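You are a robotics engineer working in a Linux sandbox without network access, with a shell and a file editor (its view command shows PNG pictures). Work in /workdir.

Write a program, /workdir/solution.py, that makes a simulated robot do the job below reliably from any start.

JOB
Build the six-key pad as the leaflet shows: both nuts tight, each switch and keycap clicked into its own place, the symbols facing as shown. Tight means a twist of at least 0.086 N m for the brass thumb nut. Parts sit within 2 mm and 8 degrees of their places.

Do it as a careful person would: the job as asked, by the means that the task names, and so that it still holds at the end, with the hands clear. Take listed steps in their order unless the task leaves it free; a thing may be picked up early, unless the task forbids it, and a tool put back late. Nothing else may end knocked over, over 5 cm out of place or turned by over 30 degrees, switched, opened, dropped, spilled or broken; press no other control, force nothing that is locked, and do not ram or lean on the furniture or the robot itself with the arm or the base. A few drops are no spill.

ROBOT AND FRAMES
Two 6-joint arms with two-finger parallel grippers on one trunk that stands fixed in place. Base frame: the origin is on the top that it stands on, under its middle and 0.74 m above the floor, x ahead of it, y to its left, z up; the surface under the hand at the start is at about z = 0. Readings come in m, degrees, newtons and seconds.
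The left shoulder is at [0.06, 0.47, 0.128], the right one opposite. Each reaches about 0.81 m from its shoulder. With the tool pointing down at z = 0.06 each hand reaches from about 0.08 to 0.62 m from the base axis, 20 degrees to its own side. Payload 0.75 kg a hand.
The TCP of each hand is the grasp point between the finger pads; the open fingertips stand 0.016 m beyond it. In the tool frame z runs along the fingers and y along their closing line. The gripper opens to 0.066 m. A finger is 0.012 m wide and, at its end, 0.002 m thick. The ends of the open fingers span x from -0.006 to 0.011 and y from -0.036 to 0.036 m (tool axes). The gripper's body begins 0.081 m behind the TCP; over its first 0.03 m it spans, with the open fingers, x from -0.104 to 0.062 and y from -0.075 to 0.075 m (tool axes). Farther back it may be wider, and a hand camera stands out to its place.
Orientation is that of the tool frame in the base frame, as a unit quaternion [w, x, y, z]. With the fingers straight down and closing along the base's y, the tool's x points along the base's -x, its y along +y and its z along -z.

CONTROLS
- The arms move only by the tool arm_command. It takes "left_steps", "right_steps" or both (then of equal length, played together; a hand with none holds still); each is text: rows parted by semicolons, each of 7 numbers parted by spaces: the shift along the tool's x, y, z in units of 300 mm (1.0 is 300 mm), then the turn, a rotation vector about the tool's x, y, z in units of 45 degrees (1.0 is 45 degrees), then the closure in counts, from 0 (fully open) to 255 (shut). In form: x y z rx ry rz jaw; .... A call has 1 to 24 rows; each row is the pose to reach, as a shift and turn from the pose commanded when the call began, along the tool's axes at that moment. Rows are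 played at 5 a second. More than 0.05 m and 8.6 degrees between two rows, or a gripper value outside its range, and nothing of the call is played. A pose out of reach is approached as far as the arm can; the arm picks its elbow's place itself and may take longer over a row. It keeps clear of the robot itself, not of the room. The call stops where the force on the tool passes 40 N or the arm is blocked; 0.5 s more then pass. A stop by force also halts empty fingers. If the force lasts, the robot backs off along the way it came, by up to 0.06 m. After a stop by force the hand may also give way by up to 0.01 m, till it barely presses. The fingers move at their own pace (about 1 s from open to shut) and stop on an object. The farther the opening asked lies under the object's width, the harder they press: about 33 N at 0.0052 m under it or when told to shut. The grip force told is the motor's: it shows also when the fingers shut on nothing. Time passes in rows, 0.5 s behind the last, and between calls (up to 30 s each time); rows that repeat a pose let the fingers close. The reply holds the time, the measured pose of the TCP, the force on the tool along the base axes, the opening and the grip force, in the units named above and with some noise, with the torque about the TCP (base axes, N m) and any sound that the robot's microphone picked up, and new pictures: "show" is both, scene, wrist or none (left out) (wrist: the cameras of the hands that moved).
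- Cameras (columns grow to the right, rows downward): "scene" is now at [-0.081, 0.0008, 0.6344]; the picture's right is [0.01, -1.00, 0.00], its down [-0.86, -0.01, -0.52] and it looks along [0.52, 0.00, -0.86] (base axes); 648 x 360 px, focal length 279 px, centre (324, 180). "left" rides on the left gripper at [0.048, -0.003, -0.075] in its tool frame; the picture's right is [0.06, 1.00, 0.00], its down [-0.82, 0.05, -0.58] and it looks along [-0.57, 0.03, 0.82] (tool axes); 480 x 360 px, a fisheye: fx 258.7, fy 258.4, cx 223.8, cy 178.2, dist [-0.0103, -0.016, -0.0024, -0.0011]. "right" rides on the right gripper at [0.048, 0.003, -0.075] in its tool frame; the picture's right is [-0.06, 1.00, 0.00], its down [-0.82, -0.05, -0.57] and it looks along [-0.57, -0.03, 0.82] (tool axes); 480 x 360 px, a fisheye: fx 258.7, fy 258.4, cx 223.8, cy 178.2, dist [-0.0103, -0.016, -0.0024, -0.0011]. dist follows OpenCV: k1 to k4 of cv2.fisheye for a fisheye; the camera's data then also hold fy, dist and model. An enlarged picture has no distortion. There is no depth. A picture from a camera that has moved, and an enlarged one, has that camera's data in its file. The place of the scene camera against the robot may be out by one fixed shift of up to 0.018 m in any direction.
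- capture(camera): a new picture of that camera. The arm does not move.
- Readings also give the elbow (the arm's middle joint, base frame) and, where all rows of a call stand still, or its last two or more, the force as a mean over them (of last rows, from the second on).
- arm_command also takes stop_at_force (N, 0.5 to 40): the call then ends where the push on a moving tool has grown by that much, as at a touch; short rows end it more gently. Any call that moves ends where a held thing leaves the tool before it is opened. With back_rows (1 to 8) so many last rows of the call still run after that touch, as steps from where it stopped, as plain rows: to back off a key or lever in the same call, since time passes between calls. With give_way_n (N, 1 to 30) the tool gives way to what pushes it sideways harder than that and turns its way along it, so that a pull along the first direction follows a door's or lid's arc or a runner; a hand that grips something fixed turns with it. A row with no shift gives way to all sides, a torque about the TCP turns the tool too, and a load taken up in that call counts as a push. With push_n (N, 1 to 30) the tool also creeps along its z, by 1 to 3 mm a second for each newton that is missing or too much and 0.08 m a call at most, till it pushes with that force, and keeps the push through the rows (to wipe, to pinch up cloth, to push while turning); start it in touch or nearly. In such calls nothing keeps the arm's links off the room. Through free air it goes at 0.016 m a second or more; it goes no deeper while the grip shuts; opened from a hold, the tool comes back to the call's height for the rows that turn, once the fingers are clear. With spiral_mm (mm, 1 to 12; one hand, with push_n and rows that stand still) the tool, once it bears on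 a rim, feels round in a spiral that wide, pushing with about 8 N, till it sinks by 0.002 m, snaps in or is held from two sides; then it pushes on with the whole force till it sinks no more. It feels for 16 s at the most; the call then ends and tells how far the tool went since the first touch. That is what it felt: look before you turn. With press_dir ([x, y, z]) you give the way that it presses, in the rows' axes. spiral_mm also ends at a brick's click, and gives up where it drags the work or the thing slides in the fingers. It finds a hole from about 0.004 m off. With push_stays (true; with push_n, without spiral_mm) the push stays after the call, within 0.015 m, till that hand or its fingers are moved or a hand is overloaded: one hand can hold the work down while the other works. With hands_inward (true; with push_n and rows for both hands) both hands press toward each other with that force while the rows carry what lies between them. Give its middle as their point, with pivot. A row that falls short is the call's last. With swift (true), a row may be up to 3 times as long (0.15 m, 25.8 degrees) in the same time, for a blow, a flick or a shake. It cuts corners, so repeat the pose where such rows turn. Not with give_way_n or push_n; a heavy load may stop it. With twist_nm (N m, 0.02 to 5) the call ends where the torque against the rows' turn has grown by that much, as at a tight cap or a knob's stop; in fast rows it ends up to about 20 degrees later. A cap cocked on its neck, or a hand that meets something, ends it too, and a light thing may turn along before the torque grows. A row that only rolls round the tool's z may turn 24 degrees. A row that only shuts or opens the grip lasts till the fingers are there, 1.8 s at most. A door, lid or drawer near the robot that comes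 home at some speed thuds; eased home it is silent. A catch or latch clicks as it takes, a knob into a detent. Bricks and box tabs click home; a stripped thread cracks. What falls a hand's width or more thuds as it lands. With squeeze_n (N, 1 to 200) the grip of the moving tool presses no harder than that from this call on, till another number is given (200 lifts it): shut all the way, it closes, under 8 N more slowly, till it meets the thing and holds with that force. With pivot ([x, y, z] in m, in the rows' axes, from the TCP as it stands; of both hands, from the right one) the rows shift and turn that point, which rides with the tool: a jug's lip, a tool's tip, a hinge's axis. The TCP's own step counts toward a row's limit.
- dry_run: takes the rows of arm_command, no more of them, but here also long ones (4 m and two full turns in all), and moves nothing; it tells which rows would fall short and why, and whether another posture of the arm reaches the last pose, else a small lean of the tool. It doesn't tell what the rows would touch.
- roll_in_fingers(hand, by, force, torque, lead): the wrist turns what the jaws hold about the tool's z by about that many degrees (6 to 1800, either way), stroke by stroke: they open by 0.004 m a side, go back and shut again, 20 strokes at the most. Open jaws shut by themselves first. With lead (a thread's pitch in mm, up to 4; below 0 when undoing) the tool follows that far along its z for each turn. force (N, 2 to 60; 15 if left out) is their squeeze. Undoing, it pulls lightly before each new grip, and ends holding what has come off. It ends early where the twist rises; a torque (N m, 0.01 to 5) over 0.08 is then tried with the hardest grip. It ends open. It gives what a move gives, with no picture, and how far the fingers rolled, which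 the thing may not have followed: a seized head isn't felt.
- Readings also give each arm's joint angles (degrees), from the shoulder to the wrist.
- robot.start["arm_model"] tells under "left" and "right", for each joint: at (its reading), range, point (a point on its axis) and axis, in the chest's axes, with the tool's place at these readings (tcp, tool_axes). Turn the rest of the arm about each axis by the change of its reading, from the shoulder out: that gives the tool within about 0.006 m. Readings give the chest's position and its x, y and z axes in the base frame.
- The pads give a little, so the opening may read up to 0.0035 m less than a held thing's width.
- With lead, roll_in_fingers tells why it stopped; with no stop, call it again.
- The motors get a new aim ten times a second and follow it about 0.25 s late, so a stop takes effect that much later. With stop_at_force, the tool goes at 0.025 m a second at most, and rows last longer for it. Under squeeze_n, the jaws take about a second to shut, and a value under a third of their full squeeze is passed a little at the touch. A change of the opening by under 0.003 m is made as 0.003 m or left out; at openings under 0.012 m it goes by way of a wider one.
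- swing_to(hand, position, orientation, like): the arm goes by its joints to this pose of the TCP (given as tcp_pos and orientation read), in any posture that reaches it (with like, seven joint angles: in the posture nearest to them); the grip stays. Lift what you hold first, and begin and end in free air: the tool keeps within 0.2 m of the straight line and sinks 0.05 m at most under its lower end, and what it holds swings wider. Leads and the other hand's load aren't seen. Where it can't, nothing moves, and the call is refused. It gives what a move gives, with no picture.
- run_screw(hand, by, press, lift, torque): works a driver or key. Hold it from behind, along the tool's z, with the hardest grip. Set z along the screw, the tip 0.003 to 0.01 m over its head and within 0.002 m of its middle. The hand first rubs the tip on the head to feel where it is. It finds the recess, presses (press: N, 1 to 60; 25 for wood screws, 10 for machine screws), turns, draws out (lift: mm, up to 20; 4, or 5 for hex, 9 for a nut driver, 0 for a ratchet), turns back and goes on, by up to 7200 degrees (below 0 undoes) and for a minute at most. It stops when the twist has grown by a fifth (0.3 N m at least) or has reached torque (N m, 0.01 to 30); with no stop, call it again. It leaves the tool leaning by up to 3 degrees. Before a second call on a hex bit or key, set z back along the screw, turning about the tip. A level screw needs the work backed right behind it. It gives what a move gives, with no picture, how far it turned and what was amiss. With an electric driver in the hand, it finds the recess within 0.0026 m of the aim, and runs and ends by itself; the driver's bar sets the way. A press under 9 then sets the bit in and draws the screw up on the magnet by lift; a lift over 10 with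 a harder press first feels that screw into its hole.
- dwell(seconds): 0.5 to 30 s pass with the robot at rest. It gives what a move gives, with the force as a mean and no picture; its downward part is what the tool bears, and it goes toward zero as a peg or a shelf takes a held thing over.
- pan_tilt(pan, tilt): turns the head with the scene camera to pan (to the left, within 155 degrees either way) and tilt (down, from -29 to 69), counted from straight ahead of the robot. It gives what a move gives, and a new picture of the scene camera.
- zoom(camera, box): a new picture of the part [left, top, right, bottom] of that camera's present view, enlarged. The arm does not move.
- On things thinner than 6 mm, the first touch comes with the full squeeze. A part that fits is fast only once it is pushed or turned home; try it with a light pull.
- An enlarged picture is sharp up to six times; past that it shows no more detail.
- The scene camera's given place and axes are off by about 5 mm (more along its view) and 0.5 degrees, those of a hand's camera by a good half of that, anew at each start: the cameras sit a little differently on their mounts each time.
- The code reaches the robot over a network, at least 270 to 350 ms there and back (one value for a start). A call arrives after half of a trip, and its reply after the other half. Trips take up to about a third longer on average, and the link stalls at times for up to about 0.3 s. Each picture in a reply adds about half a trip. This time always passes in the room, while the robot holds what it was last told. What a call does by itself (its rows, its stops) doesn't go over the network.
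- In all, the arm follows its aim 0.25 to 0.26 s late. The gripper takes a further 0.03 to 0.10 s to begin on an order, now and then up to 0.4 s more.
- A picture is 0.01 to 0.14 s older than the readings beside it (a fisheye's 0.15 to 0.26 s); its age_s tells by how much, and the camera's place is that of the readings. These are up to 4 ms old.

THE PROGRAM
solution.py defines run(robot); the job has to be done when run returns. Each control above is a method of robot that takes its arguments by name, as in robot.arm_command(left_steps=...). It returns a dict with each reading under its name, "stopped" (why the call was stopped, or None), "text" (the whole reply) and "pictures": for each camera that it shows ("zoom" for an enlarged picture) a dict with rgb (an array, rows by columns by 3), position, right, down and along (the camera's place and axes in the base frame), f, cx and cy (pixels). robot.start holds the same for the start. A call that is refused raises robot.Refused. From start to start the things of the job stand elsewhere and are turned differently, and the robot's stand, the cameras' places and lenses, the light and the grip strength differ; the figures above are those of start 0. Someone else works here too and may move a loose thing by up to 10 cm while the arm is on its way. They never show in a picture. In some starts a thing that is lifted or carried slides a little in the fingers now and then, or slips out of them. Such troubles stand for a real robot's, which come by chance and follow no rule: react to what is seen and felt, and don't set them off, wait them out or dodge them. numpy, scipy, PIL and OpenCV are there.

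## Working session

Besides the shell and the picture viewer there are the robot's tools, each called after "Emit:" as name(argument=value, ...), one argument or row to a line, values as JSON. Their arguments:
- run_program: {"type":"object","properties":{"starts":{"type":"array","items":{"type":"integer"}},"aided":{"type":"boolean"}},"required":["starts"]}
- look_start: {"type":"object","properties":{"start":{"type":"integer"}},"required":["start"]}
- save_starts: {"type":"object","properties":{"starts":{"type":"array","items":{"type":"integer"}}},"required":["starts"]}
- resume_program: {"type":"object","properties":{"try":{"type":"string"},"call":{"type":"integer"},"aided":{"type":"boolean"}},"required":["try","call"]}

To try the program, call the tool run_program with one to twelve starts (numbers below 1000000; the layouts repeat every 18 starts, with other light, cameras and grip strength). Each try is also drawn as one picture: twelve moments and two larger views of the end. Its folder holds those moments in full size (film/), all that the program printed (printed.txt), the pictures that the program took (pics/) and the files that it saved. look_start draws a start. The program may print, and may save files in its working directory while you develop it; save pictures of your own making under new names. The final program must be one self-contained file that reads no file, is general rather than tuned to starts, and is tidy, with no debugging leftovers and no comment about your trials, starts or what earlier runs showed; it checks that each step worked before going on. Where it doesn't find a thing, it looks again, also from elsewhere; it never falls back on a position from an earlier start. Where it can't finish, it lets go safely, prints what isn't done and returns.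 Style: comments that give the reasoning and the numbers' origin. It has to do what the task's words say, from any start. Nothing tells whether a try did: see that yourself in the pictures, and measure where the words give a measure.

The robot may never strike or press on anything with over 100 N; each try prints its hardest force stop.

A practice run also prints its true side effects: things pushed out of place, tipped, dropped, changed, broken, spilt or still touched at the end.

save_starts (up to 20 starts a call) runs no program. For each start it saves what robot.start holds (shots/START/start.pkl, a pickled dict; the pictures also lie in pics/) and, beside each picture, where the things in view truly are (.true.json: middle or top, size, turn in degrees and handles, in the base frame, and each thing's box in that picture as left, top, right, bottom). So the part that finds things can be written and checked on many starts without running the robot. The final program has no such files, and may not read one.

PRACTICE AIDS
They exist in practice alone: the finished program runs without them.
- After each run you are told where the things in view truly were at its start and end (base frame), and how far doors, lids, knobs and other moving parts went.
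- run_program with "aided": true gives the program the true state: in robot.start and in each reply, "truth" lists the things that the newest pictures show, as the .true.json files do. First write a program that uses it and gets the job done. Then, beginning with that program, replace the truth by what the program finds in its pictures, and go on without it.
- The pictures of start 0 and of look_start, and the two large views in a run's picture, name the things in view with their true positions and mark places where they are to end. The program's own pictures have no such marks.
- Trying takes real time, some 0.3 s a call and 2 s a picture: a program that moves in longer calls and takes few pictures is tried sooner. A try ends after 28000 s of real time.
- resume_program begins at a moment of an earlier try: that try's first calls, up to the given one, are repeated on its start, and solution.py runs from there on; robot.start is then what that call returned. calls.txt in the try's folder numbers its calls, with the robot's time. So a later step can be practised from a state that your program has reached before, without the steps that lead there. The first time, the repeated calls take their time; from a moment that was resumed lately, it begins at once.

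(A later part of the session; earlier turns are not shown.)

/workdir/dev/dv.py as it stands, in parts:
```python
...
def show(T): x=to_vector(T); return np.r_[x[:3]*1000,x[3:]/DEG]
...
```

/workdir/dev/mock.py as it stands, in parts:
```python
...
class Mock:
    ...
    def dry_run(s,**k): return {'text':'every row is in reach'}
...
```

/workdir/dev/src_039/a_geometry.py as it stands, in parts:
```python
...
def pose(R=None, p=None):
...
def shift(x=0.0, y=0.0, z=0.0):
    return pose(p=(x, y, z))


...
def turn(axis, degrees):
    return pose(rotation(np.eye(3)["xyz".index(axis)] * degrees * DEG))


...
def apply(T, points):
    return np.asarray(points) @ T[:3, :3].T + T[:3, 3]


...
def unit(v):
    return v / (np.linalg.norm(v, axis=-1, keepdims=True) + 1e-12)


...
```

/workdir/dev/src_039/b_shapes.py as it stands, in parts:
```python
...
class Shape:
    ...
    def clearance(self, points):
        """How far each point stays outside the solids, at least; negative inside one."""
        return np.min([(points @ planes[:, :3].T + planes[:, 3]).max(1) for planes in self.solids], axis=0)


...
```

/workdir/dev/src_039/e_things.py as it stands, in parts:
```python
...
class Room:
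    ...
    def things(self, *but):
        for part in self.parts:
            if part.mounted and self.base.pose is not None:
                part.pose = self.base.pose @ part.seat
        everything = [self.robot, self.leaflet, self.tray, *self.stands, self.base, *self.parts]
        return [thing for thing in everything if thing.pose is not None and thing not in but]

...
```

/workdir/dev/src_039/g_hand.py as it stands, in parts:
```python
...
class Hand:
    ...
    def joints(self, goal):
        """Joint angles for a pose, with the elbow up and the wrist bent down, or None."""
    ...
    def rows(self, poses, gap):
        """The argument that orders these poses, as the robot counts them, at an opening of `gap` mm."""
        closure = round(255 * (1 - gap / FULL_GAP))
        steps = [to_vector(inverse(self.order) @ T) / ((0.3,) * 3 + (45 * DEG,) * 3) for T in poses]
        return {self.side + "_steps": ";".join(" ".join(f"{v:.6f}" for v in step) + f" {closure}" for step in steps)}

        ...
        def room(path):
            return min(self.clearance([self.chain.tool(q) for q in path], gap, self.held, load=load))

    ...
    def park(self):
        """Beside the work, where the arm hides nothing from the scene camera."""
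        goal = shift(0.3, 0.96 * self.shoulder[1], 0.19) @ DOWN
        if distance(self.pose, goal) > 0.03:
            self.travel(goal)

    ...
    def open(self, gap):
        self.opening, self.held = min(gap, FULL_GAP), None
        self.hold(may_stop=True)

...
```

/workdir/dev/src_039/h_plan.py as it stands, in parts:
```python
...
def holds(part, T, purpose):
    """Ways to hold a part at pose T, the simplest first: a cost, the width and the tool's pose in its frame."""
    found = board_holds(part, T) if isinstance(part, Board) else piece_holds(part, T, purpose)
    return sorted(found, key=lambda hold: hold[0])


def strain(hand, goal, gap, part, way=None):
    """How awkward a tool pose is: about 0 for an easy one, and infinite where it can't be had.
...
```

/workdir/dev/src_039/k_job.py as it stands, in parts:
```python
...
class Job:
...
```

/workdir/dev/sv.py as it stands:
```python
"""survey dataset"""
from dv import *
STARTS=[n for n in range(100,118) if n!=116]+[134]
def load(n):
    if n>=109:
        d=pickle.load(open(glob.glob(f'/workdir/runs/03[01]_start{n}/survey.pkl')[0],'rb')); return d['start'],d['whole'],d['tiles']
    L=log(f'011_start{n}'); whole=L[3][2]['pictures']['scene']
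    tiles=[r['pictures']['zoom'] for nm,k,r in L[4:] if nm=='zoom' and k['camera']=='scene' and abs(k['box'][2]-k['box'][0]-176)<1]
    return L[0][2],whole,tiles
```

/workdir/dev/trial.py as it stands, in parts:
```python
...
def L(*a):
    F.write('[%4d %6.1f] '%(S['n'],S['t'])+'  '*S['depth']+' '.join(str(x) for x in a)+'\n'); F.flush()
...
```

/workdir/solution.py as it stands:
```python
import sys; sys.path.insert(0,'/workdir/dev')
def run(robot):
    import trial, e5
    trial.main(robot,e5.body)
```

```bash
cd /workdir; cat dev/e4.py | head -50; cat dev/mock.py | head -90; python - <<'EOF'
import pickle,numpy as np
P=pickle.load(open('/workdir/dev/poses.pkl','rb'))
for n,d in P.items():
    it=d.items() if isinstance(d,dict) else enumerate(d)
    print(n,n%18,[(k,(T[:2,3]*1e3).round().tolist()) for k,T in it if isinstance(T,np.ndarray) and T.shape==(4,4) and 0<np.linalg.norm(T[:2,3])<.115])
EOF
```

```text
import trial
from trial import *
POSES=pickle.load(open('/workdir/dev/poses.pkl','rb'))
def ask(R,h,goal):
    inward=unit((h.shoulder-goal[:3,3])*(1,1,0)); q=h.joints(shift(*inward*3*MM)@goal)
    if q is None: return '?'
    s=to_vector(inverse(h.order)@h.told.tool(q))/((.3,)*3+(45*DEG,)*3)
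    t=R._r.dry_run(**{h.side+'_steps':' '.join('%.6f'%v for v in s)+' 160'})['text']
    return 'Y' if 'every row' in t else 'p' if 'another posture' in t else 'n'
def body(R):
    job=Job(R); job.park(); room=job.room
    for n in sorted(POSES)[trial.number()%2::2]:
        for x,T in zip([room.leaflet,room.tray,*room.stands,room.base,*room.parts],POSES[n]): x.pose=T.copy()
        for p in room.parts[2:]:
            for h in job.hands:
                r=np.linalg.norm((p.pose[:3,3]-h.shoulder)[:2])
                if r<.176:
                    T=shift(z=-apply(p.pose,p.shape.corners)[:,2].min())@p.pose; out=[]
                    for tw in (0,15,-15,30,-30):
                        c=apply(T,p.middle); U=shift(*c)@turn('z',tw)@shift(*-c)@T; a=[]
                        for cost,w,tool in holds(p,T,'move'):
                            st=strain(h,U@tool,w+8,p)
                            if st<np.inf:
                                k=ask(R,h,U@tool)
                                if k!='n': a.append('%s%.0f'%(k,cost+st))
                        out.append('%d:%s'%(tw,','.join(a[:4])))
                        if tw==0 and sum(x[0]=='Y' for x in a)>=2: break
                    print(n,p.name,'r %.0f'%(r*1e3),' '.join(out))
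"""kinematic mock: no vision, perfect arm"""
import trial
from trial import *
from sv import load,STARTS
POSES=pickle.load(open('/workdir/dev/poses.pkl','rb'))
class Refused(Exception): pass
class Mock:
    Refused=Refused
    def __init__(s,n):
        s.start=load(n)[0]; s.ch={k:Chain(s.start,k) for k in('left','right')}; s.t=0
        s.q={k:np.array(s.start[k+'_joint angles'])[JOINTS] for k in s.ch}; s.order={k:reading(s.start,k) for k in s.ch}; s.gap={k:66 for k in s.ch}; s.width=15; s.turned=0; s.worst=1; s.pressing=False
    def reply(s,text='',stopped=None):
        r={'text':text,'stopped':stopped,'time':s.t,'pictures':{'zoom':s.start['pictures']['left']}}
        for k,c in s.ch.items():
            q=s.q[k]; T=c.tool(q); x,y,z,w=Rotation.from_matrix(T[:3,:3]).as_quat()
            r.update({k+'_tcp_pos':T[:3,3],k+'_orientation':[w,x,y,z],k+'_joint angles':np.insert(q,2,0),k+'_finger_gap':s.gap[k]*MM,k+'_wrist_force':[0,0,0],k+'_wrist_torque':[0,0,0]})
        return r
    def arm_command(s,left_steps=None,right_steps=None,**o):
        k='left' if left_steps else 'right'; rows=np.array([[float(v) for v in r.split()] for r in (left_steps or right_steps).split(';')]); c=s.ch[k]
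        assert len(rows)<=24; last=s.order[k]; q=s.q[k]; q0=q
        for r in rows:
            T=s.order[k]@from_vector(r[:6]*((.3,)*3+(45*DEG,)*3))
            assert distance(T,last)<.05 and (angle(T,last)<8.6 or angle(T,last)<24 and abs(T[:3,2]@last[:3,2])>.99999),(distance(T,last),angle(T,last))
            q=c.solve(T,q); assert q is not None; assert (q>c.limits[:,0]).all() and (q<c.limits[:,1]).all(),q; last=T
        s.order[k]=last; sag,fr=c.slack(q); d=q+sag-q0; s.q[k]=q0+d-np.clip(d,-fr,fr); s.t+=len(rows)*.2+.85
        s.gap[k]=66*(1-rows[-1,6]/255) if rows[-1,6]<255 else s.width
        if 'twist_nm' in o:
            s.turned+=abs(q[5]-q0[5])
            if s.turned>2500: s.order[k]=c.tool(s.q[k]); return s.reply('','torque')
        if 'spiral_mm' in o: s.order[k]=c.tool(s.q[k])
        return s.reply('heard: snap' if s.gap[k]<17.2 and s.gap[k]!=17 and s.q[k] is not None and o.get('may') is None and s.pressing else '')
    def dry_run(s,**k): return {'text':'every row is in reach'}
    def dwell(s,seconds): s.t+=seconds+.35; return s.reply()
    def zoom(s,**k): s.t+=.5; return s.reply()
    capture=pan_tilt=zoom
    def swing_to(s,hand,position,orientation):
        w,x,y,z=orientation; s.order[hand]=pose(Rotation.from_quat([x,y,z,w]).as_matrix(),position); s.t+=1.5; return s.reply()
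def body(R):
    job=Job(R); room=job.room; n=N[0]
    for x,T in zip([room.leaflet,room.tray,*room.stands,room.base,*room.parts],POSES[n]): x.pose=T.copy()
    for p in room.parts[2:4]: p.pose=flat(p.pose)
    for p in room.parts[:2]:
        if p.pose[2,3]>.008 and tilt(p.pose)<3: p.pose[2,3]=.014
    job.park()
    for h in job.hands:
        sg=[]; sight_landmark(h,sg); print(h.side,len(sg),end=' '); h.park()
    job.survey=lambda **k:job.park()
    job.build(room.parts); job.park(); print('done',n,end=' ')
N=[0]
def setup():
    def bf(pic,shape,stages,screen): G=stages[0][0]; return Fit(G[len(G)//3 if len(G)%3==0 and len(G)<13 else len(G)//2],1,100)
    i_sight.best_fit=k_job.best_fit=bf; trial.overlay=lambda *a:0
    i_sight.refine=lambda pic,sh,T,*a:Fit(T,1,100); trial.col=lambda p:''
    i_sight.symbol_match=k_job.symbol_match=lambda *a:0
    i_sight.search_closely=lambda *a:Fit(np.eye(4),1); i_sight.calibrate=lambda s:np.zeros(1); i_sight.Sighting=lambda *a:None; k_job.calibrate=lambda s:np.zeros(1)
    def close(hand,part,grasp,width,o=j_skills.close_on): M[0].width=width-1; o(hand,part,grasp,width)
    k_job.close_on=close
    def ins(hand,seat,o=j_skills.insert): M[0].turned=0; return o(hand,seat)
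    k_job.insert=ins
M=[0]
if __name__=='__main__':
    n=int(sys.argv[1]); N[0]=n; os.makedirs('/tmp/mock%d'%n,exist_ok=True); os.chdir('/tmp/mock%d'%n); os.makedirs('ov',exist_ok=True); setup(); M[0]=Mock(n)
    _p=trial.patch
    trial.patch=lambda name,*a,**k:None if name=='calibrate' else _p(name,*a,**k)
    def pr(s,goal,*a,**k):
        M[0].pressing=a[-1]>9; s.glide(shift(z=(-1.0*(a[-1]>9) if isinstance(s.held,Nut) else -(s.held.landing/MM-.5)*(a[-1]<9))*MM)@goal); M[0].pressing=False
    Hand.press=pr
    trial.main(M[0],body)
100 10 []
101 11 []
102 12 []
103 13 []
104 14 []
105 15 [(20, [107.0, 2.0])]
106 16 []
107 17 []
108 0 []
109 1 []
110 2 []
111 3 []
112 4 []
113 5 [(9, [47.0, -64.0]), (16, [91.0, 13.0])]
114 6 []
115 7 []
117 9 []
134 8 []
```

```bash
cd /workdir; cat > dev/e6.py <<'EOF'
import trial
from trial import *
POSES=pickle.load(open('/workdir/dev/poses.pkl','rb'))
def ask(R,h,goal,gap):
    q=h.joints(goal)
    if q is None: return '?'
    t=R._r.dry_run(**h.rows([h.told.tool(q)],gap))['text']
    return 'Y' if 'every row' in t else t[t.find('short by'):][:24].replace('short by ','').replace(' m and ','/')
def body(R):
    job=Job(R); job.park(); room=job.room
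    for x,T in zip([room.leaflet,room.tray,*room.stands,room.base,*room.parts],POSES[113]): x.pose=T.copy()
    p=room.parts[4]; p.pose[:2,3]=.0425,-.0633
    T=shift(z=-apply(p.pose,p.shape.corners)[:,2].min())@p.pose
    L('pose',show(T),T[:3,2])
    for purpose in('roll','move'):
      for cost,w,tool in holds(p,T,purpose):
        for h in job.hands:
            st=strain(h,T@tool,w+6,p)
            if st<60:
                G=T@tool; inward=-unit(G[:3,3]*(1,1,0))*3*MM
                L(purpose,h.side,'%.1f+%.1f'%(cost,st),'z',G[:3,2].round(2),'x',G[:3,0].round(2),'room %.1f'%(h.clearance([G],w+6,p)[0]*1e3),ask(R,h,G,w+6),ask(R,h,shift(*inward)@G,w+6),ask(R,h,G@shift(z=-BACK),w+6))
    # how close may a vertical hand come to the mast, by its turn?
    h=job.hands[1]
    for yaw in range(0,360,45):
        out=[]
        for r in range(60,190,10):
            G=shift(r*MM*np.cos(-1),r*MM*np.sin(-1),.004)@turn('z',yaw-57.3)@DOWN
            out.append('%d:%s(%.0f)'%(r,ask(R,h,G,26)[:5],h.clearance([G],26,*room.things(room.robot))[0]*1e3))
            if ':Y' in out[-1]: break
        L('yaw',yaw,*out)
EOF
sed -i 's/e5/e6/g' solution.py
```

```text
(no output)
```

Emit:
run_program(
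  starts=[113],
  aided=true,
)

```text
start 113: the program ran to its end; ended at 55 s after 116 calls; force stops 0; side effects: none; picture: runs/041_start113/film.png
truly, at the start (base frame, m): keypad base middle [0.193, -0.103, 0.016], turned 78.0 degrees; keypad circuit board middle [0.305, 0.072, 0.014], turned -88.0 degrees; switch plate middle [0.27, -0.358, 0.01], turned -95.0 degrees; brass thumb nut middle [0.365, -0.364, 0.006], turned -49.0 degrees; brass thumb nut middle [0.393, -0.114, 0.006], turned 65.0 degrees; red key switch middle [0.044, -0.064, 0.008], turned -175.0 degrees; yellow key switch middle [0.125, 0.254, 0.008], turned 11.0 degrees; blue key switch middle [0.247, 0.26, 0.008], turned -157.0 degrees; brown key switch middle [0.09, 0.08, 0.008], turned -118.0 degrees; green key switch middle [0.398, 0.127, 0.008], turned -128.0 degrees; purple key switch middle [0.401, 0.029, 0.008], turned -90.0 degrees; white keycap middle [0.034, -0.144, 0.006], turned -179.0 degrees; teal keycap middle [0.089, 0.013, 0.006], turned -73.0 degrees; grey keycap middle [0.254, -0.231, 0.006], turned -100.0 degrees; orange keycap middle [0.077, -0.156, 0.006], turned -31.0 degrees; black keycap middle [0.354, -0.085, 0.006], turned -163.0 degrees
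truly, at the end (base frame, m): keypad base middle [0.193, -0.103, 0.016], turned 78.0 degrees; keypad circuit board middle [0.305, 0.072, 0.014], turned -88.0 degrees; switch plate middle [0.27, -0.358, 0.01], turned -95.0 degrees; brass thumb nut middle [0.365, -0.364, 0.006], turned -49.0 degrees; brass thumb nut middle [0.393, -0.114, 0.006], turned 65.0 degrees; red key switch middle [0.044, -0.064, 0.008], turned -175.0 degrees; yellow key switch middle [0.125, 0.254, 0.008], turned 11.0 degrees; blue key switch middle [0.247, 0.26, 0.008], turned -157.0 degrees; green key switch middle [0.398, 0.127, 0.008], turned -128.0 degrees; purple key switch middle [0.401, 0.029, 0.008], turned -90.0 degrees; white keycap middle [0.034, -0.144, 0.006], turned -179.0 degrees; teal keycap middle [0.089, 0.013, 0.006], turned -73.0 degrees; grey keycap middle [0.254, -0.231, 0.006], turned -100.0 degrees; orange keycap middle [0.077, -0.156, 0.006], turned -31.0 degrees; black keycap middle [0.354, -0.085, 0.006], turned -163.0 degrees; pink keycap middle [0.288, -0.091, 0.006], turned 47.0 degrees
sim 9 s, real 45 s, cpu 2 s, calls 4
```

```bash
cd /workdir; cut -c14-170 runs/041_start113/trace.txt | sed 's/  */ /g' | head -70
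```

```text
 travel left [300. 451.2 190. ] [ 4. -21. 116. 0. 86. 4.]
 travel right [ 300. -451.2 190. ] [ 4. -21. 116. 0. 86. 4.]
 pose [ 42.5 -63.3 7.88 136.24 6.16 -112.48] [-0.98 -0.09 -0.19]
 move left 3.2+1.0 z [-0.59 -0.05 -0.81] x [ 0.81 0.07 -0.59] room 2.7 0.065/19. 0.066/19. Y
 move right 3.2+1.0 z [-0.59 -0.05 -0.81] x [ 0.81 0.07 -0.59] room 2.7 0.166/58. 0.167/58. 0.159/57.
 move left 3.2+0.4 z [-0.59 -0.05 -0.81] x [-0.81 -0.07 0.59] room 3.7 0.041/3.0 0.043/3.0 Y
 move right 3.2+0.3 z [-0.59 -0.05 -0.81] x [-0.81 -0.07 0.59] room 3.7 0.011/1.0 0.014/1.0 Y
 move left 7.4+5.0 z [-0.4 0.07 -0.91] x [ 0.9 -0.16 -0.41] room 0.5 0.223/63. 0.223/63. 0.218/63.
 move right 7.4+4.1 z [-0.4 0.07 -0.91] x [ 0.9 -0.16 -0.41] room 0.5 0.005/2.0 0.008/3.0 Y
 move left 7.4+1.7 z [-0.4 0.07 -0.91] x [-0.9 0.16 0.41] room 2.7 0.016/1.0 0.025/1.0 Y
 move right 7.4+0.8 z [-0.4 0.07 -0.91] x [-0.9 0.16 0.41] room 2.7 Y 0.007/0.0 Y
 move left 9.2+2.2 z [-0.58 0.1 -0.81] x [ 0.8 -0.14 -0.59] room 8.3 0.213/60. 0.212/60. 0.208/59.
 move right 9.2+0.6 z [-0.58 0.1 -0.81] x [ 0.8 -0.14 -0.59] room 8.3 Y 0.003/1.0 Y
 move left 9.2+2.1 z [-0.58 0.1 -0.81] x [-0.8 0.14 0.59] room 3.6 Y Y Y
 move right 9.2+0.5 z [-0.58 0.1 -0.81] x [-0.8 0.14 0.59] room 3.6 Y Y Y
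 move left 11.6+4.9 z [-0.19 0.08 -0.98] x [-0.9 0.38 0.21] room 0.5 Y Y Y
 move right 11.6+4.0 z [-0.19 0.08 -0.98] x [-0.9 0.38 0.21] room 0.5 Y Y Y
 move left 12.6+2.8 z [-0.37 0.16 -0.91] x [-0.84 0.35 0.41] room 8.5 Y Y Y
 move right 12.6+0.3 z [-0.37 0.16 -0.91] x [-0.84 0.35 0.41] room 8.5 Y Y Y
 move right 14.4+0.7 z [-0.54 0.23 -0.81] x [ 0.75 -0.31 -0.59] room 13.2 Y Y Y
 move right 14.4+0.6 z [-0.54 0.23 -0.81] x [-0.75 0.31 0.59] room 3.6 Y Y Y
 yaw 0 60:0.022(-26) 70:0.014(-18) 80:0.006(-9) 90:Y(-9)
 yaw 45 60:0.033(-22) 70:0.023(-22) 80:0.014(-14) 90:0.005(-4) 100:Y(-2)
 yaw 90 60:0.045(-22) 70:0.035(-24) 80:0.026(-19) 90:0.017(-10) 100:0.008(-2) 110:Y(-2)
 yaw 135 60:0.042(-22) 70:0.032(-22) 80:0.022(-18) 90:0.012(-8) 100:0.003(-2) 110:Y(-2)
 yaw 180 60:0.056(-14) 70:0.05/(-14) 80:0.042(-15) 90:0.036(-16) 100:0.029(-24) 110:0.02/(-24) 120:0.01/(-15) 130:Y(-5)
 yaw 225 60:0.06/(-22) 70:0.022(-22) 80:0.016(-18) 90:0.008(-8) 100:Y(-2)
 yaw 270 60:0.175(-22) 70:0.17/(-23) 80:0.165(-19) 90:0.159(-10) 100:0.153(-2) 110:0.149(-2) 120:0.144(-2) 130:0.138(6) 140:0.133(16) 150:0.128(26) 160:0.123
 yaw 315 60:0.074(-22) 70:0.07/(-22) 80:0.064(-14) 90:0.062(-5) 100:0.058(-2) 110:0.055(-0) 120:0.049(6) 130:0.047(14) 140:0.042(23) 150:0.037(32) 160:?(40) 
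```

```bash
cd /workdir; cat dev/clicks.py; python dev/clicks.py 039 | cut -c1-220
```

```text
import sys,glob,re
for d in sorted(glob.glob('/workdir/runs/%s_start*'%sys.argv[1])):
    L=open(d+'/trace.txt').read().split('\n'); name=''
    for i,l in enumerate(L):
        if '=====' in l: name=l.split('===== ')[1].split(' cpu')[0]
        if ' click ' in l:
            j=i-1; ps=[]
            while 'press' in L[j] or '*' in L[j]:
                if 'press' in L[j]:
                    m=re.search(r'press \((\d+), (\d+).*F\[(.*?)\].*\[(.*)\]',L[j]); ps.append('%s:%.0f/%.2f'%(m[2],float(m[3].split(',')[2]),float(m[4].split()[2])))
                else: ps.append('SNAP' if 'snap' in L[j] else '*')
                j-=1
            b=re.search(r'aside (\S+) h (\S+)',L[j]); s=[re.search(r'aside (\S+) h (\S+)',x) for x in L[i:i+6] if 'seated' in x]
            print(d[-3:],name.ljust(14),'before',b and b.groups(),' '.join(ps[::-1]),'after',s and s[0].groups())
100 red switch     before ('0.30', '1.60') 10:8/-1.16 SNAP 14:12/-1.03 after ('0.18', '-0.50')
100 yellow switch  before ('0.32', '1.99') 10:5/-1.59 14:11/-0.18 SNAP 18:14/-0.91 after ('0.16', '-0.82')
100 blue switch    before ('0.31', '-0.50')  after ('0.20', '-0.93')
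100 brown switch   before ('0.30', '1.41') 10:10/-1.32 SNAP 14:14/-0.78 after ('0.21', '-1.06')
100 green switch   before ('0.27', '0.90') 10:8/-0.31 SNAP 14:12/-0.97 after ('0.23', '-0.93')
100 purple switch  before ('0.27', '-0.32')  after ('0.16', '-1.03')
100 white keycap   before ('0.75', '1.29') 10:11/-0.02 14:14/-0.10 18:15/-0.00 22:19/-0.09 26:19/-0.12 SNAP 30:22/-0.81 after ('0.71', '0.10')
100 teal keycap    before ('0.15', '0.92') 10:10/-0.06 14:14/-0.09 18:17/-0.03 22:19/-0.13 SNAP 26:20/-0.85 after ('0.62', '-0.36')
100 grey keycap    before ('0.27', '1.08') 10:10/-0.01 14:14/-0.09 18:16/-0.22 SNAP 22:15/-0.72 after ('0.79', '-0.20')
100 orange keycap  before ('0.25', '1.25') 10:10/-0.12 14:14/-0.08 SNAP 18:16/-0.98 after ('0.73', '-0.33')
100 black keycap   before ('0.44', '1.19') 10:10/-0.02 14:14/-0.09 18:16/-0.05 SNAP 22:17/-0.80 after ('0.87', '-0.43')
101 red switch     before ('0.52', '1.71') 10:10/-2.00 SNAP 14:13/-0.83 after ('0.17', '-0.61')
101 yellow switch  before ('0.30', '1.86') SNAP 10:6/-2.41 after ('0.26', '-1.00')
101 blue switch    before ('0.27', '0.81') SNAP 10:9/-1.42 after ('0.36', '-0.75')
101 brown switch   before ('0.29', '0.69') SNAP 10:8/-1.00 after ('0.16', '-0.81')
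101 green switch   before ('0.29', '-0.56')  after ('0.12', '-1.06')
101 purple switch  before ('0.29', '0.75') SNAP 10:11/-1.18 after ('0.19', '-1.04')
101 white keycap   before ('0.74', '1.45') 10:11/-0.09 SNAP 14:12/-0.87 after ('1.08', '0.24')
101 teal keycap    before ('0.37', '1.44') 10:12/-0.11 14:13/-0.08 18:18/-0.11 22:17/-0.15 SNAP 26:19/-0.86 after ('1.24', '0.10')
101 grey keycap    before ('0.38', '1.52') 10:11/-0.12 14:14/-0.07 SNAP 18:19/-1.08 after ('0.79', '-0.20')
101 orange keycap  before ('0.38', '1.58') 10:11/-0.08 SNAP 14:12/-1.05 after ('1.21', '-0.73')
101 black keycap   before ('0.43', '1.58') 10:13/-0.06 14:14/-0.02 18:17/-0.13 22:18/0.02 26:19/-0.03 SNAP 30:22/-0.90 after ('1.03', '0.16')
101 pink keycap    before ('0.20', '1.08') 10:10/-0.08 14:16/-0.40 SNAP 18:17/-0.80 after ('0.99', '-0.96')
102 red switch     before ('0.34', '1.52') 10:6/-0.90 SNAP 14:9/-0.99 after ('0.21', '-0.51')
102 yellow switch  before ('0.23', '-0.26')  after ('0.35', '-1.23')
102 blue switch    before ('0.31', '0.65') SNAP 10:16/-1.05 after ('0.29', '-1.10')
102 brown switch   before ('0.30', '-0.50')  after ('0.37', '-1.21')
102 green switch   before ('0.32', '1.94') 10:8/-1.39 SNAP 14:13/-0.94 after ('0.28', '-1.02')
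102 purple switch  before ('0.13', '-0.42')  after ('0.22', '-0.90')
102 white keycap   before ('0.68', '1.18') 10:14/0.05 14:16/-0.11 SNAP 18:16/-0.87 after ('0.66', '-0.08')
102 teal keycap    before ('0.90', '1.28') 10:13/-0.04 14:12/0.00 18:14/-0.09 22:19/-0.09 SNAP 26:19/-0.99 after ('0.65', '-0.77')
102 grey keycap    before ('0.31', '0.95') SNAP 10:10/-1.71 after ('0.36', '-0.86')
102 orange keycap  before ('0.57', '1.75') 10:12/-0.10 14:14/-0.03 18:18/-0.12 22:21/-0.01 26:20/-0.03 SNAP 30:22/-1.19 after ('0.79', '0.16')
102 black keycap   before ('0.78', '1.43') 10:12/-0.12 SNAP 14:12/-1.10 after ('0.29', '-1.02')
102 pink keycap    before ('0.94', '1.71') 10:11/-0.08 SNAP 14:12/-0.88 after ('0.78', '0.24')
102 white keycap   before None * 10:7/-0.08 * 14:12/-0.10 * 18:16/-0.16 * 22:19/-0.08 * 26:20/-0.01 * 30:23/-0.09 * 34:23/-0.01 * 38:25/-0.34 after []
104 red switch     before ('0.29', '0.94') 10:10/-0.56 SNAP 14:12/-0.72 after ('0.22', '-0.78')
104 yellow switch  before ('0.29', '-0.49')  after ('0.24', '-0.88')
104 blue switch    before ('0.27', '-0.40')  after ('0.29', '-1.06')
104 brown switch   before ('0.23', '-0.35')  after ('0.32', '-1.13')
104 green switch   before ('0.28', '2.06') 10:8/-1.68 SNAP 14:13/-1.03 after ('0.26', '-1.21')
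104 purple switch  before ('0.35', '1.86') 10:9/-1.17 SNAP 14:12/-0.96 after ('0.29', '-0.99')
104 white keycap   before ('0.80', '1.20') 10:12/-0.03 14:15/-0.09 18:17/0.00 22:18/-0.12 SNAP 26:18/-1.00 after ('0.71', '-0.11')
104 teal keycap    before ('0.43', '0.82') 10:10/-0.38 14:11/-0.00 18:15/-0.09 22:18/0.00 SNAP 26:17/-1.17 after ('0.47', '-0.64')
104 grey keycap    before ('0.39', '0.93') 10:11/-0.19 SNAP 14:10/-0.75 after ('0.72', '-0.05')
104 orange keycap  before ('0.48', '1.18') 10:11/-0.24 14:15/0.00 18:17/-0.07 22:18/-0.05 26:22/-0.53 30:21/-0.17 SNAP 34:20/-2.63 after ('0.55', '-0.47')
104 black keycap   before ('0.63', '1.12') 10:10/-0.09 14:14/-0.00 SNAP 18:16/-0.95 after ('0.65', '-0.67')
104 pink keycap    before ('0.58', '1.07') 10:9/-0.05 14:14/-0.27 SNAP 18:15/-0.81 after ('0.68', '-0.83')
104 orange keycap  before None * 10:13/-0.13 * 14:14/0.00 * 18:16/-0.01 * 22:18/-0.14 * 26:18/-0.00 * 30:23/-0.39 * 34:21/-1.61 * 38:25/-0.55 after []
105 red switch     before ('0.31', '0.85') 10:9/-0.53 SNAP 14:13/-1.04 after ('0.16', '-0.78')
105 yellow switch  before ('0.26', '0.95') 10:10/-0.78 SNAP 14:14/-0.71 after ('0.15', '-0.79')
105 blue switch    before ('0.27', '0.78') 10:8/-0.27 SNAP 14:13/-0.93 after ('0.13', '-0.72')
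105 brown switch   before ('0.30', '0.59') SNAP 10:8/-1.01 after ('0.17', '-1.08')
105 green switch   before ('0.22', '1.99') 10:8/-2.06 SNAP 14:12/-1.06 after ('0.14', '-0.96')
105 purple switch  before ('0.31', '0.76') 10:9/-0.12 SNAP 14:11/-0.89 after ('0.33', '-0.92')
105 white keycap   before ('1.25', '1.53') 10:13/-0.05 14:12/-0.01 18:16/-0.01 22:18/-0.11 26:18/-1.08 SNAP 30:19/-2.40 after ('1.15', '-0.26')
105 teal keycap    before ('0.50', '1.40') 10:11/-0.08 SNAP 14:12/-0.87 after ('0.97', '-0.07')
105 grey keycap    before ('0.71', '1.80') 10:12/0.00 14:14/-0.08 18:16/-0.01 22:19/-0.13 26:20/-0.26 SNAP 30:20/-1.81 after ('0.95', '0.04')
105 orange keycap  before ('0.55', '1.81') 10:13/-0.01 14:13/-0.01 18:16/-0.09 22:19/-0.09 SNAP 26:20/-1.06 after ('0.92', '-0.03')
105 black keycap   before ('0.26', '1.06') 10:9/-0.06 14:13/-0.10 SNAP 18:16/-1.09 after ('0.70', '-0.78')
105 pink keycap    before ('0.62', '2.19') 10:10/-0.09 SNAP 14:12/-1.03 after ('0.71', '0.24')
106 red switch     before ('0.42', '0.88') 10:8/-0.68 SNAP 14:13/-1.28 after ('0.04', '-0.97')
106 yellow switch  before ('0.30', '-0.36')  after ('0.18', '-0.90')
106 blue switch    before ('0.26', '1.45') 10:7/-1.17 SNAP 14:12/-0.96 after ('0.25', '-0.98')
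106 brown switch   before ('0.27', '0.61') SNAP 10:9/-1.31 after ('0.09', '-1.05')
106 green switch   before ('0.25', '0.59') SNAP 10:8/-1.48 after ('0.13', '-0.93')
106 purple switch  before ('0.29', '1.63') 10:9/-0.79 SNAP 14:14/-1.15 after ('0.21', '-1.06')
106 white keycap   before ('0.50', '0.93') SNAP 10:11/-0.80 after ('0.84', '-0.71')
106 teal keycap    before ('0.45', '1.20') 10:12/0.05 14:13/-0.11 18:18/-0.02 22:20/-0.05 26:21/-0.10 SNAP 30:21/-2.26 after ('0.56', '-0.38')
106 grey keycap    before ('0.42', '1.54') 10:11/-0.10 14:15/0.00 18:18/-0.09 22:18/0.04 SNAP 26:21/-1.61 after ('1.05', '0.49')
106 orange keycap  before ('0.33', '1.35') 10:11/-0.02 SNAP 14:15/-0.89 after ('0.36', '-0.18')
106 black keycap   before ('0.27', '1.08') 10:10/-0.02 SNAP 14:13/-0.99 after ('0.19', '-0.98')
106 pink keycap    before ('0.62', '1.77') 10:11/-0.00 14:14/-0.09 SNAP 18:17/-1.16 after ('0.95', '0.31')
107 red switch     before ('0.25', '1.25') 10:7/-1.36 SNAP 14:11/-1.33 after ('0.14', '-1.29')
107 yellow switch  before ('0.19', '0.90') 10:10/-0.57 SNAP 14:10/-1.19 after ('0.18', '-1.21')
107 blue switch    before ('0.26', '1.79') 10:7/-1.57 SNAP 14:14/-1.02 after ('0.11', '-1.07')
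107 brown switch   before ('0.34', '-0.67')  after ('0.15', '-1.38')
107 green switch   before ('0.28', '-0.46')  after ('0.19', '-1.21')
107 purple switch  before ('0.21', '-0.48')  after ('0.03', '-1.10')
107 white keycap   before ('0.64', '1.17') 10:12/-0.23 14:12/-0.12 SNAP 18:18/-0.86 after ('0.62', '-0.48')
107 teal keycap    before ('0.54', '1.26') 10:10/-0.10 14:16/-0.09 18:15/-0.06 22:19/-0.03 26:21/-0.05 SNAP 30:20/-0.91 after ('0.43', '-0.41')
107 grey keycap    before ('0.48', '1.57') 10:10/-0.13 14:14/-0.10 SNAP 18:17/-0.97 after ('0.63', '-0.53')
107 orange keycap  before ('1.15', '1.66') 10:11/-0.12 14:13/-0.29 SNAP 18:16/-0.99 after ('1.04', '-0.26')
107 black keycap   before ('0.26', '1.48') 10:8/-0.46 SNAP 14:12/-1.07 after ('0.37', '-0.68')
107 pink keycap    before ('0.57', '1.76') 10:10/-0.10 SNAP 14:16/-0.98 after ('0.91', '0.29')
109 red switch     before ('0.13', '0.56') SNAP 10:10/-0.64 after ('0.17', '-1.07')
109 yellow switch  before ('0.19', '0.55') SNAP 10:10/-0.72 after ('0.21', '-1.17')
109 blue switch    before ('0.21', '0.35') SNAP 10:11/-0.62 after ('0.34', '-2.27')
114 red switch     before ('0.30', '1.82') 10:7/-1.23 SNAP 14:12/-1.09 after ('0.20', '-0.82')
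114 yellow switch  before ('0.32', '-0.60')  after ('0.31', '-1.03')
114 blue switch    before ('0.20', '2.28') 10:8/-1.70 SNAP 14:12/-0.97 after ('0.31', '-1.03')
114 brown switch   before ('0.29', '-0.58')  after ('0.39', '-1.39')
114 green switch   before ('0.28', '-0.51')  after ('0.34', '-1.11')
114 purple switch  before ('0.23', '0.76') SNAP 10:7/-1.45 after ('0.32', '-1.88')
114 white keycap   before ('0.62', '1.27') 10:11/-0.10 14:14/-0.17 SNAP 18:16/-0.63 after ('0.72', '-0.26')
114 teal keycap    before ('0.01', '0.71') 10:13/-0.07 14:14/-0.01 18:19/-0.20 SNAP 22:18/-0.68 after ('0.53', '-0.34')
114 grey keycap    before ('0.38', '1.05') 10:12/-0.11 14:15/-0.09 18:17/-0.21 SNAP 22:17/-0.85 after ('0.61', '-0.32')
114 orange keycap  before ('0.53', '1.07') 10:10/-0.16 14:14/-0.08 SNAP 18:14/-1.11 after ('0.59', '-0.37')
114 black keycap   before ('0.41', '0.99') 10:9/-0.05 14:15/-0.18 18:15/-0.00 SNAP 22:18/-1.16 after ('0.58', '-0.76')
114 pink keycap    before ('0.44', '1.19') 10:15/-0.29 14:15/-0.02 SNAP 18:17/-0.81 after ('0.61', '-0.65')
```

```bash
cd /workdir; ls; wc -l src/*.py dev/*.py
```

```text
dev
mont.py
pics
runs
shots
solution.py
src
start0
    95 src/a_geometry.py
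   263 src/b_shapes.py
   228 src/c_vision.py
    70 src/d_arm.py
   206 src/e_things.py
   303 src/f_survey.py
   339 src/g_hand.py
   208 src/h_plan.py
   181 src/i_sight.py
   211 src/j_skills.py
   244 src/k_job.py
    19 dev/a1.py
    10 dev/a2.py
    13 dev/a3.py
    14 dev/a4.py
    34 dev/a5.py
    24 dev/a6.py
    14 dev/a7.py
    21 dev/b1.py
     9 dev/b2.py
    35 dev/b3.py
    13 dev/b4.py
    43 dev/b5.py
    52 dev/b6.py
    43 dev/b7.py
    18 dev/b8.py
    18 dev/b9.py
    16 dev/c1.py
    21 dev/c2.py
     6 dev/c3.py
    22 dev/c4.py
    13 dev/c5.py
    14 dev/clicks.py
    53 dev/dv.py
    19 dev/e1.py
    16 dev/e1a.py
    13 dev/e1b.py
    58 dev/e2.py
    19 dev/e3.py
    28 dev/e4.py
    29 dev/e5.py
    30 dev/e6.py
     5 dev/ed.py
   108 dev/exp.py
    24 dev/f1.py
     8 dev/f2.py
   238 dev/hand_old.py
    25 dev/harness.py
    16 dev/l1.py
    12 dev/l10.py
    15 dev/l2.py
    12 dev/l3.py
    18 dev/l4.py
     8 dev/l5.py
    33 dev/l6.py
    19 dev/l7.py
    36 dev/l8.py
    11 dev/l8old.py
    13 dev/l9.py
    13 dev/l9b.py
    78 dev/lib0.py
    68 dev/mock.py
    19 dev/p1.py
    37 dev/p2.py
    13 dev/p3.py
    12 dev/plot.py
     8 dev/q1.py
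    27 dev/q2.py
     9 dev/rp.py
     7 dev/s1.py
    20 dev/s10.py
    25 dev/s11.py
     7 dev/s12.py
    12 dev/s13.py
     5 dev/s2.py
    10 dev/s3.py
     6 dev/s4.py
     8 dev/s5.py
    25 dev/s6.py
    11 dev/s7.py
    32 dev/s8.py
    17 dev/s9.py
    13 dev/survey_capture.py
     9 dev/sv.py
   107 dev/trial.py
   156 dev/vis0.py
     3 dev/y1.py
     7 dev/y2.py
    18 dev/y3.py
    25 dev/y4.py
    17 dev/y5.py
    32 dev/y6.py
     8 dev/y7.py
  4550 total
```

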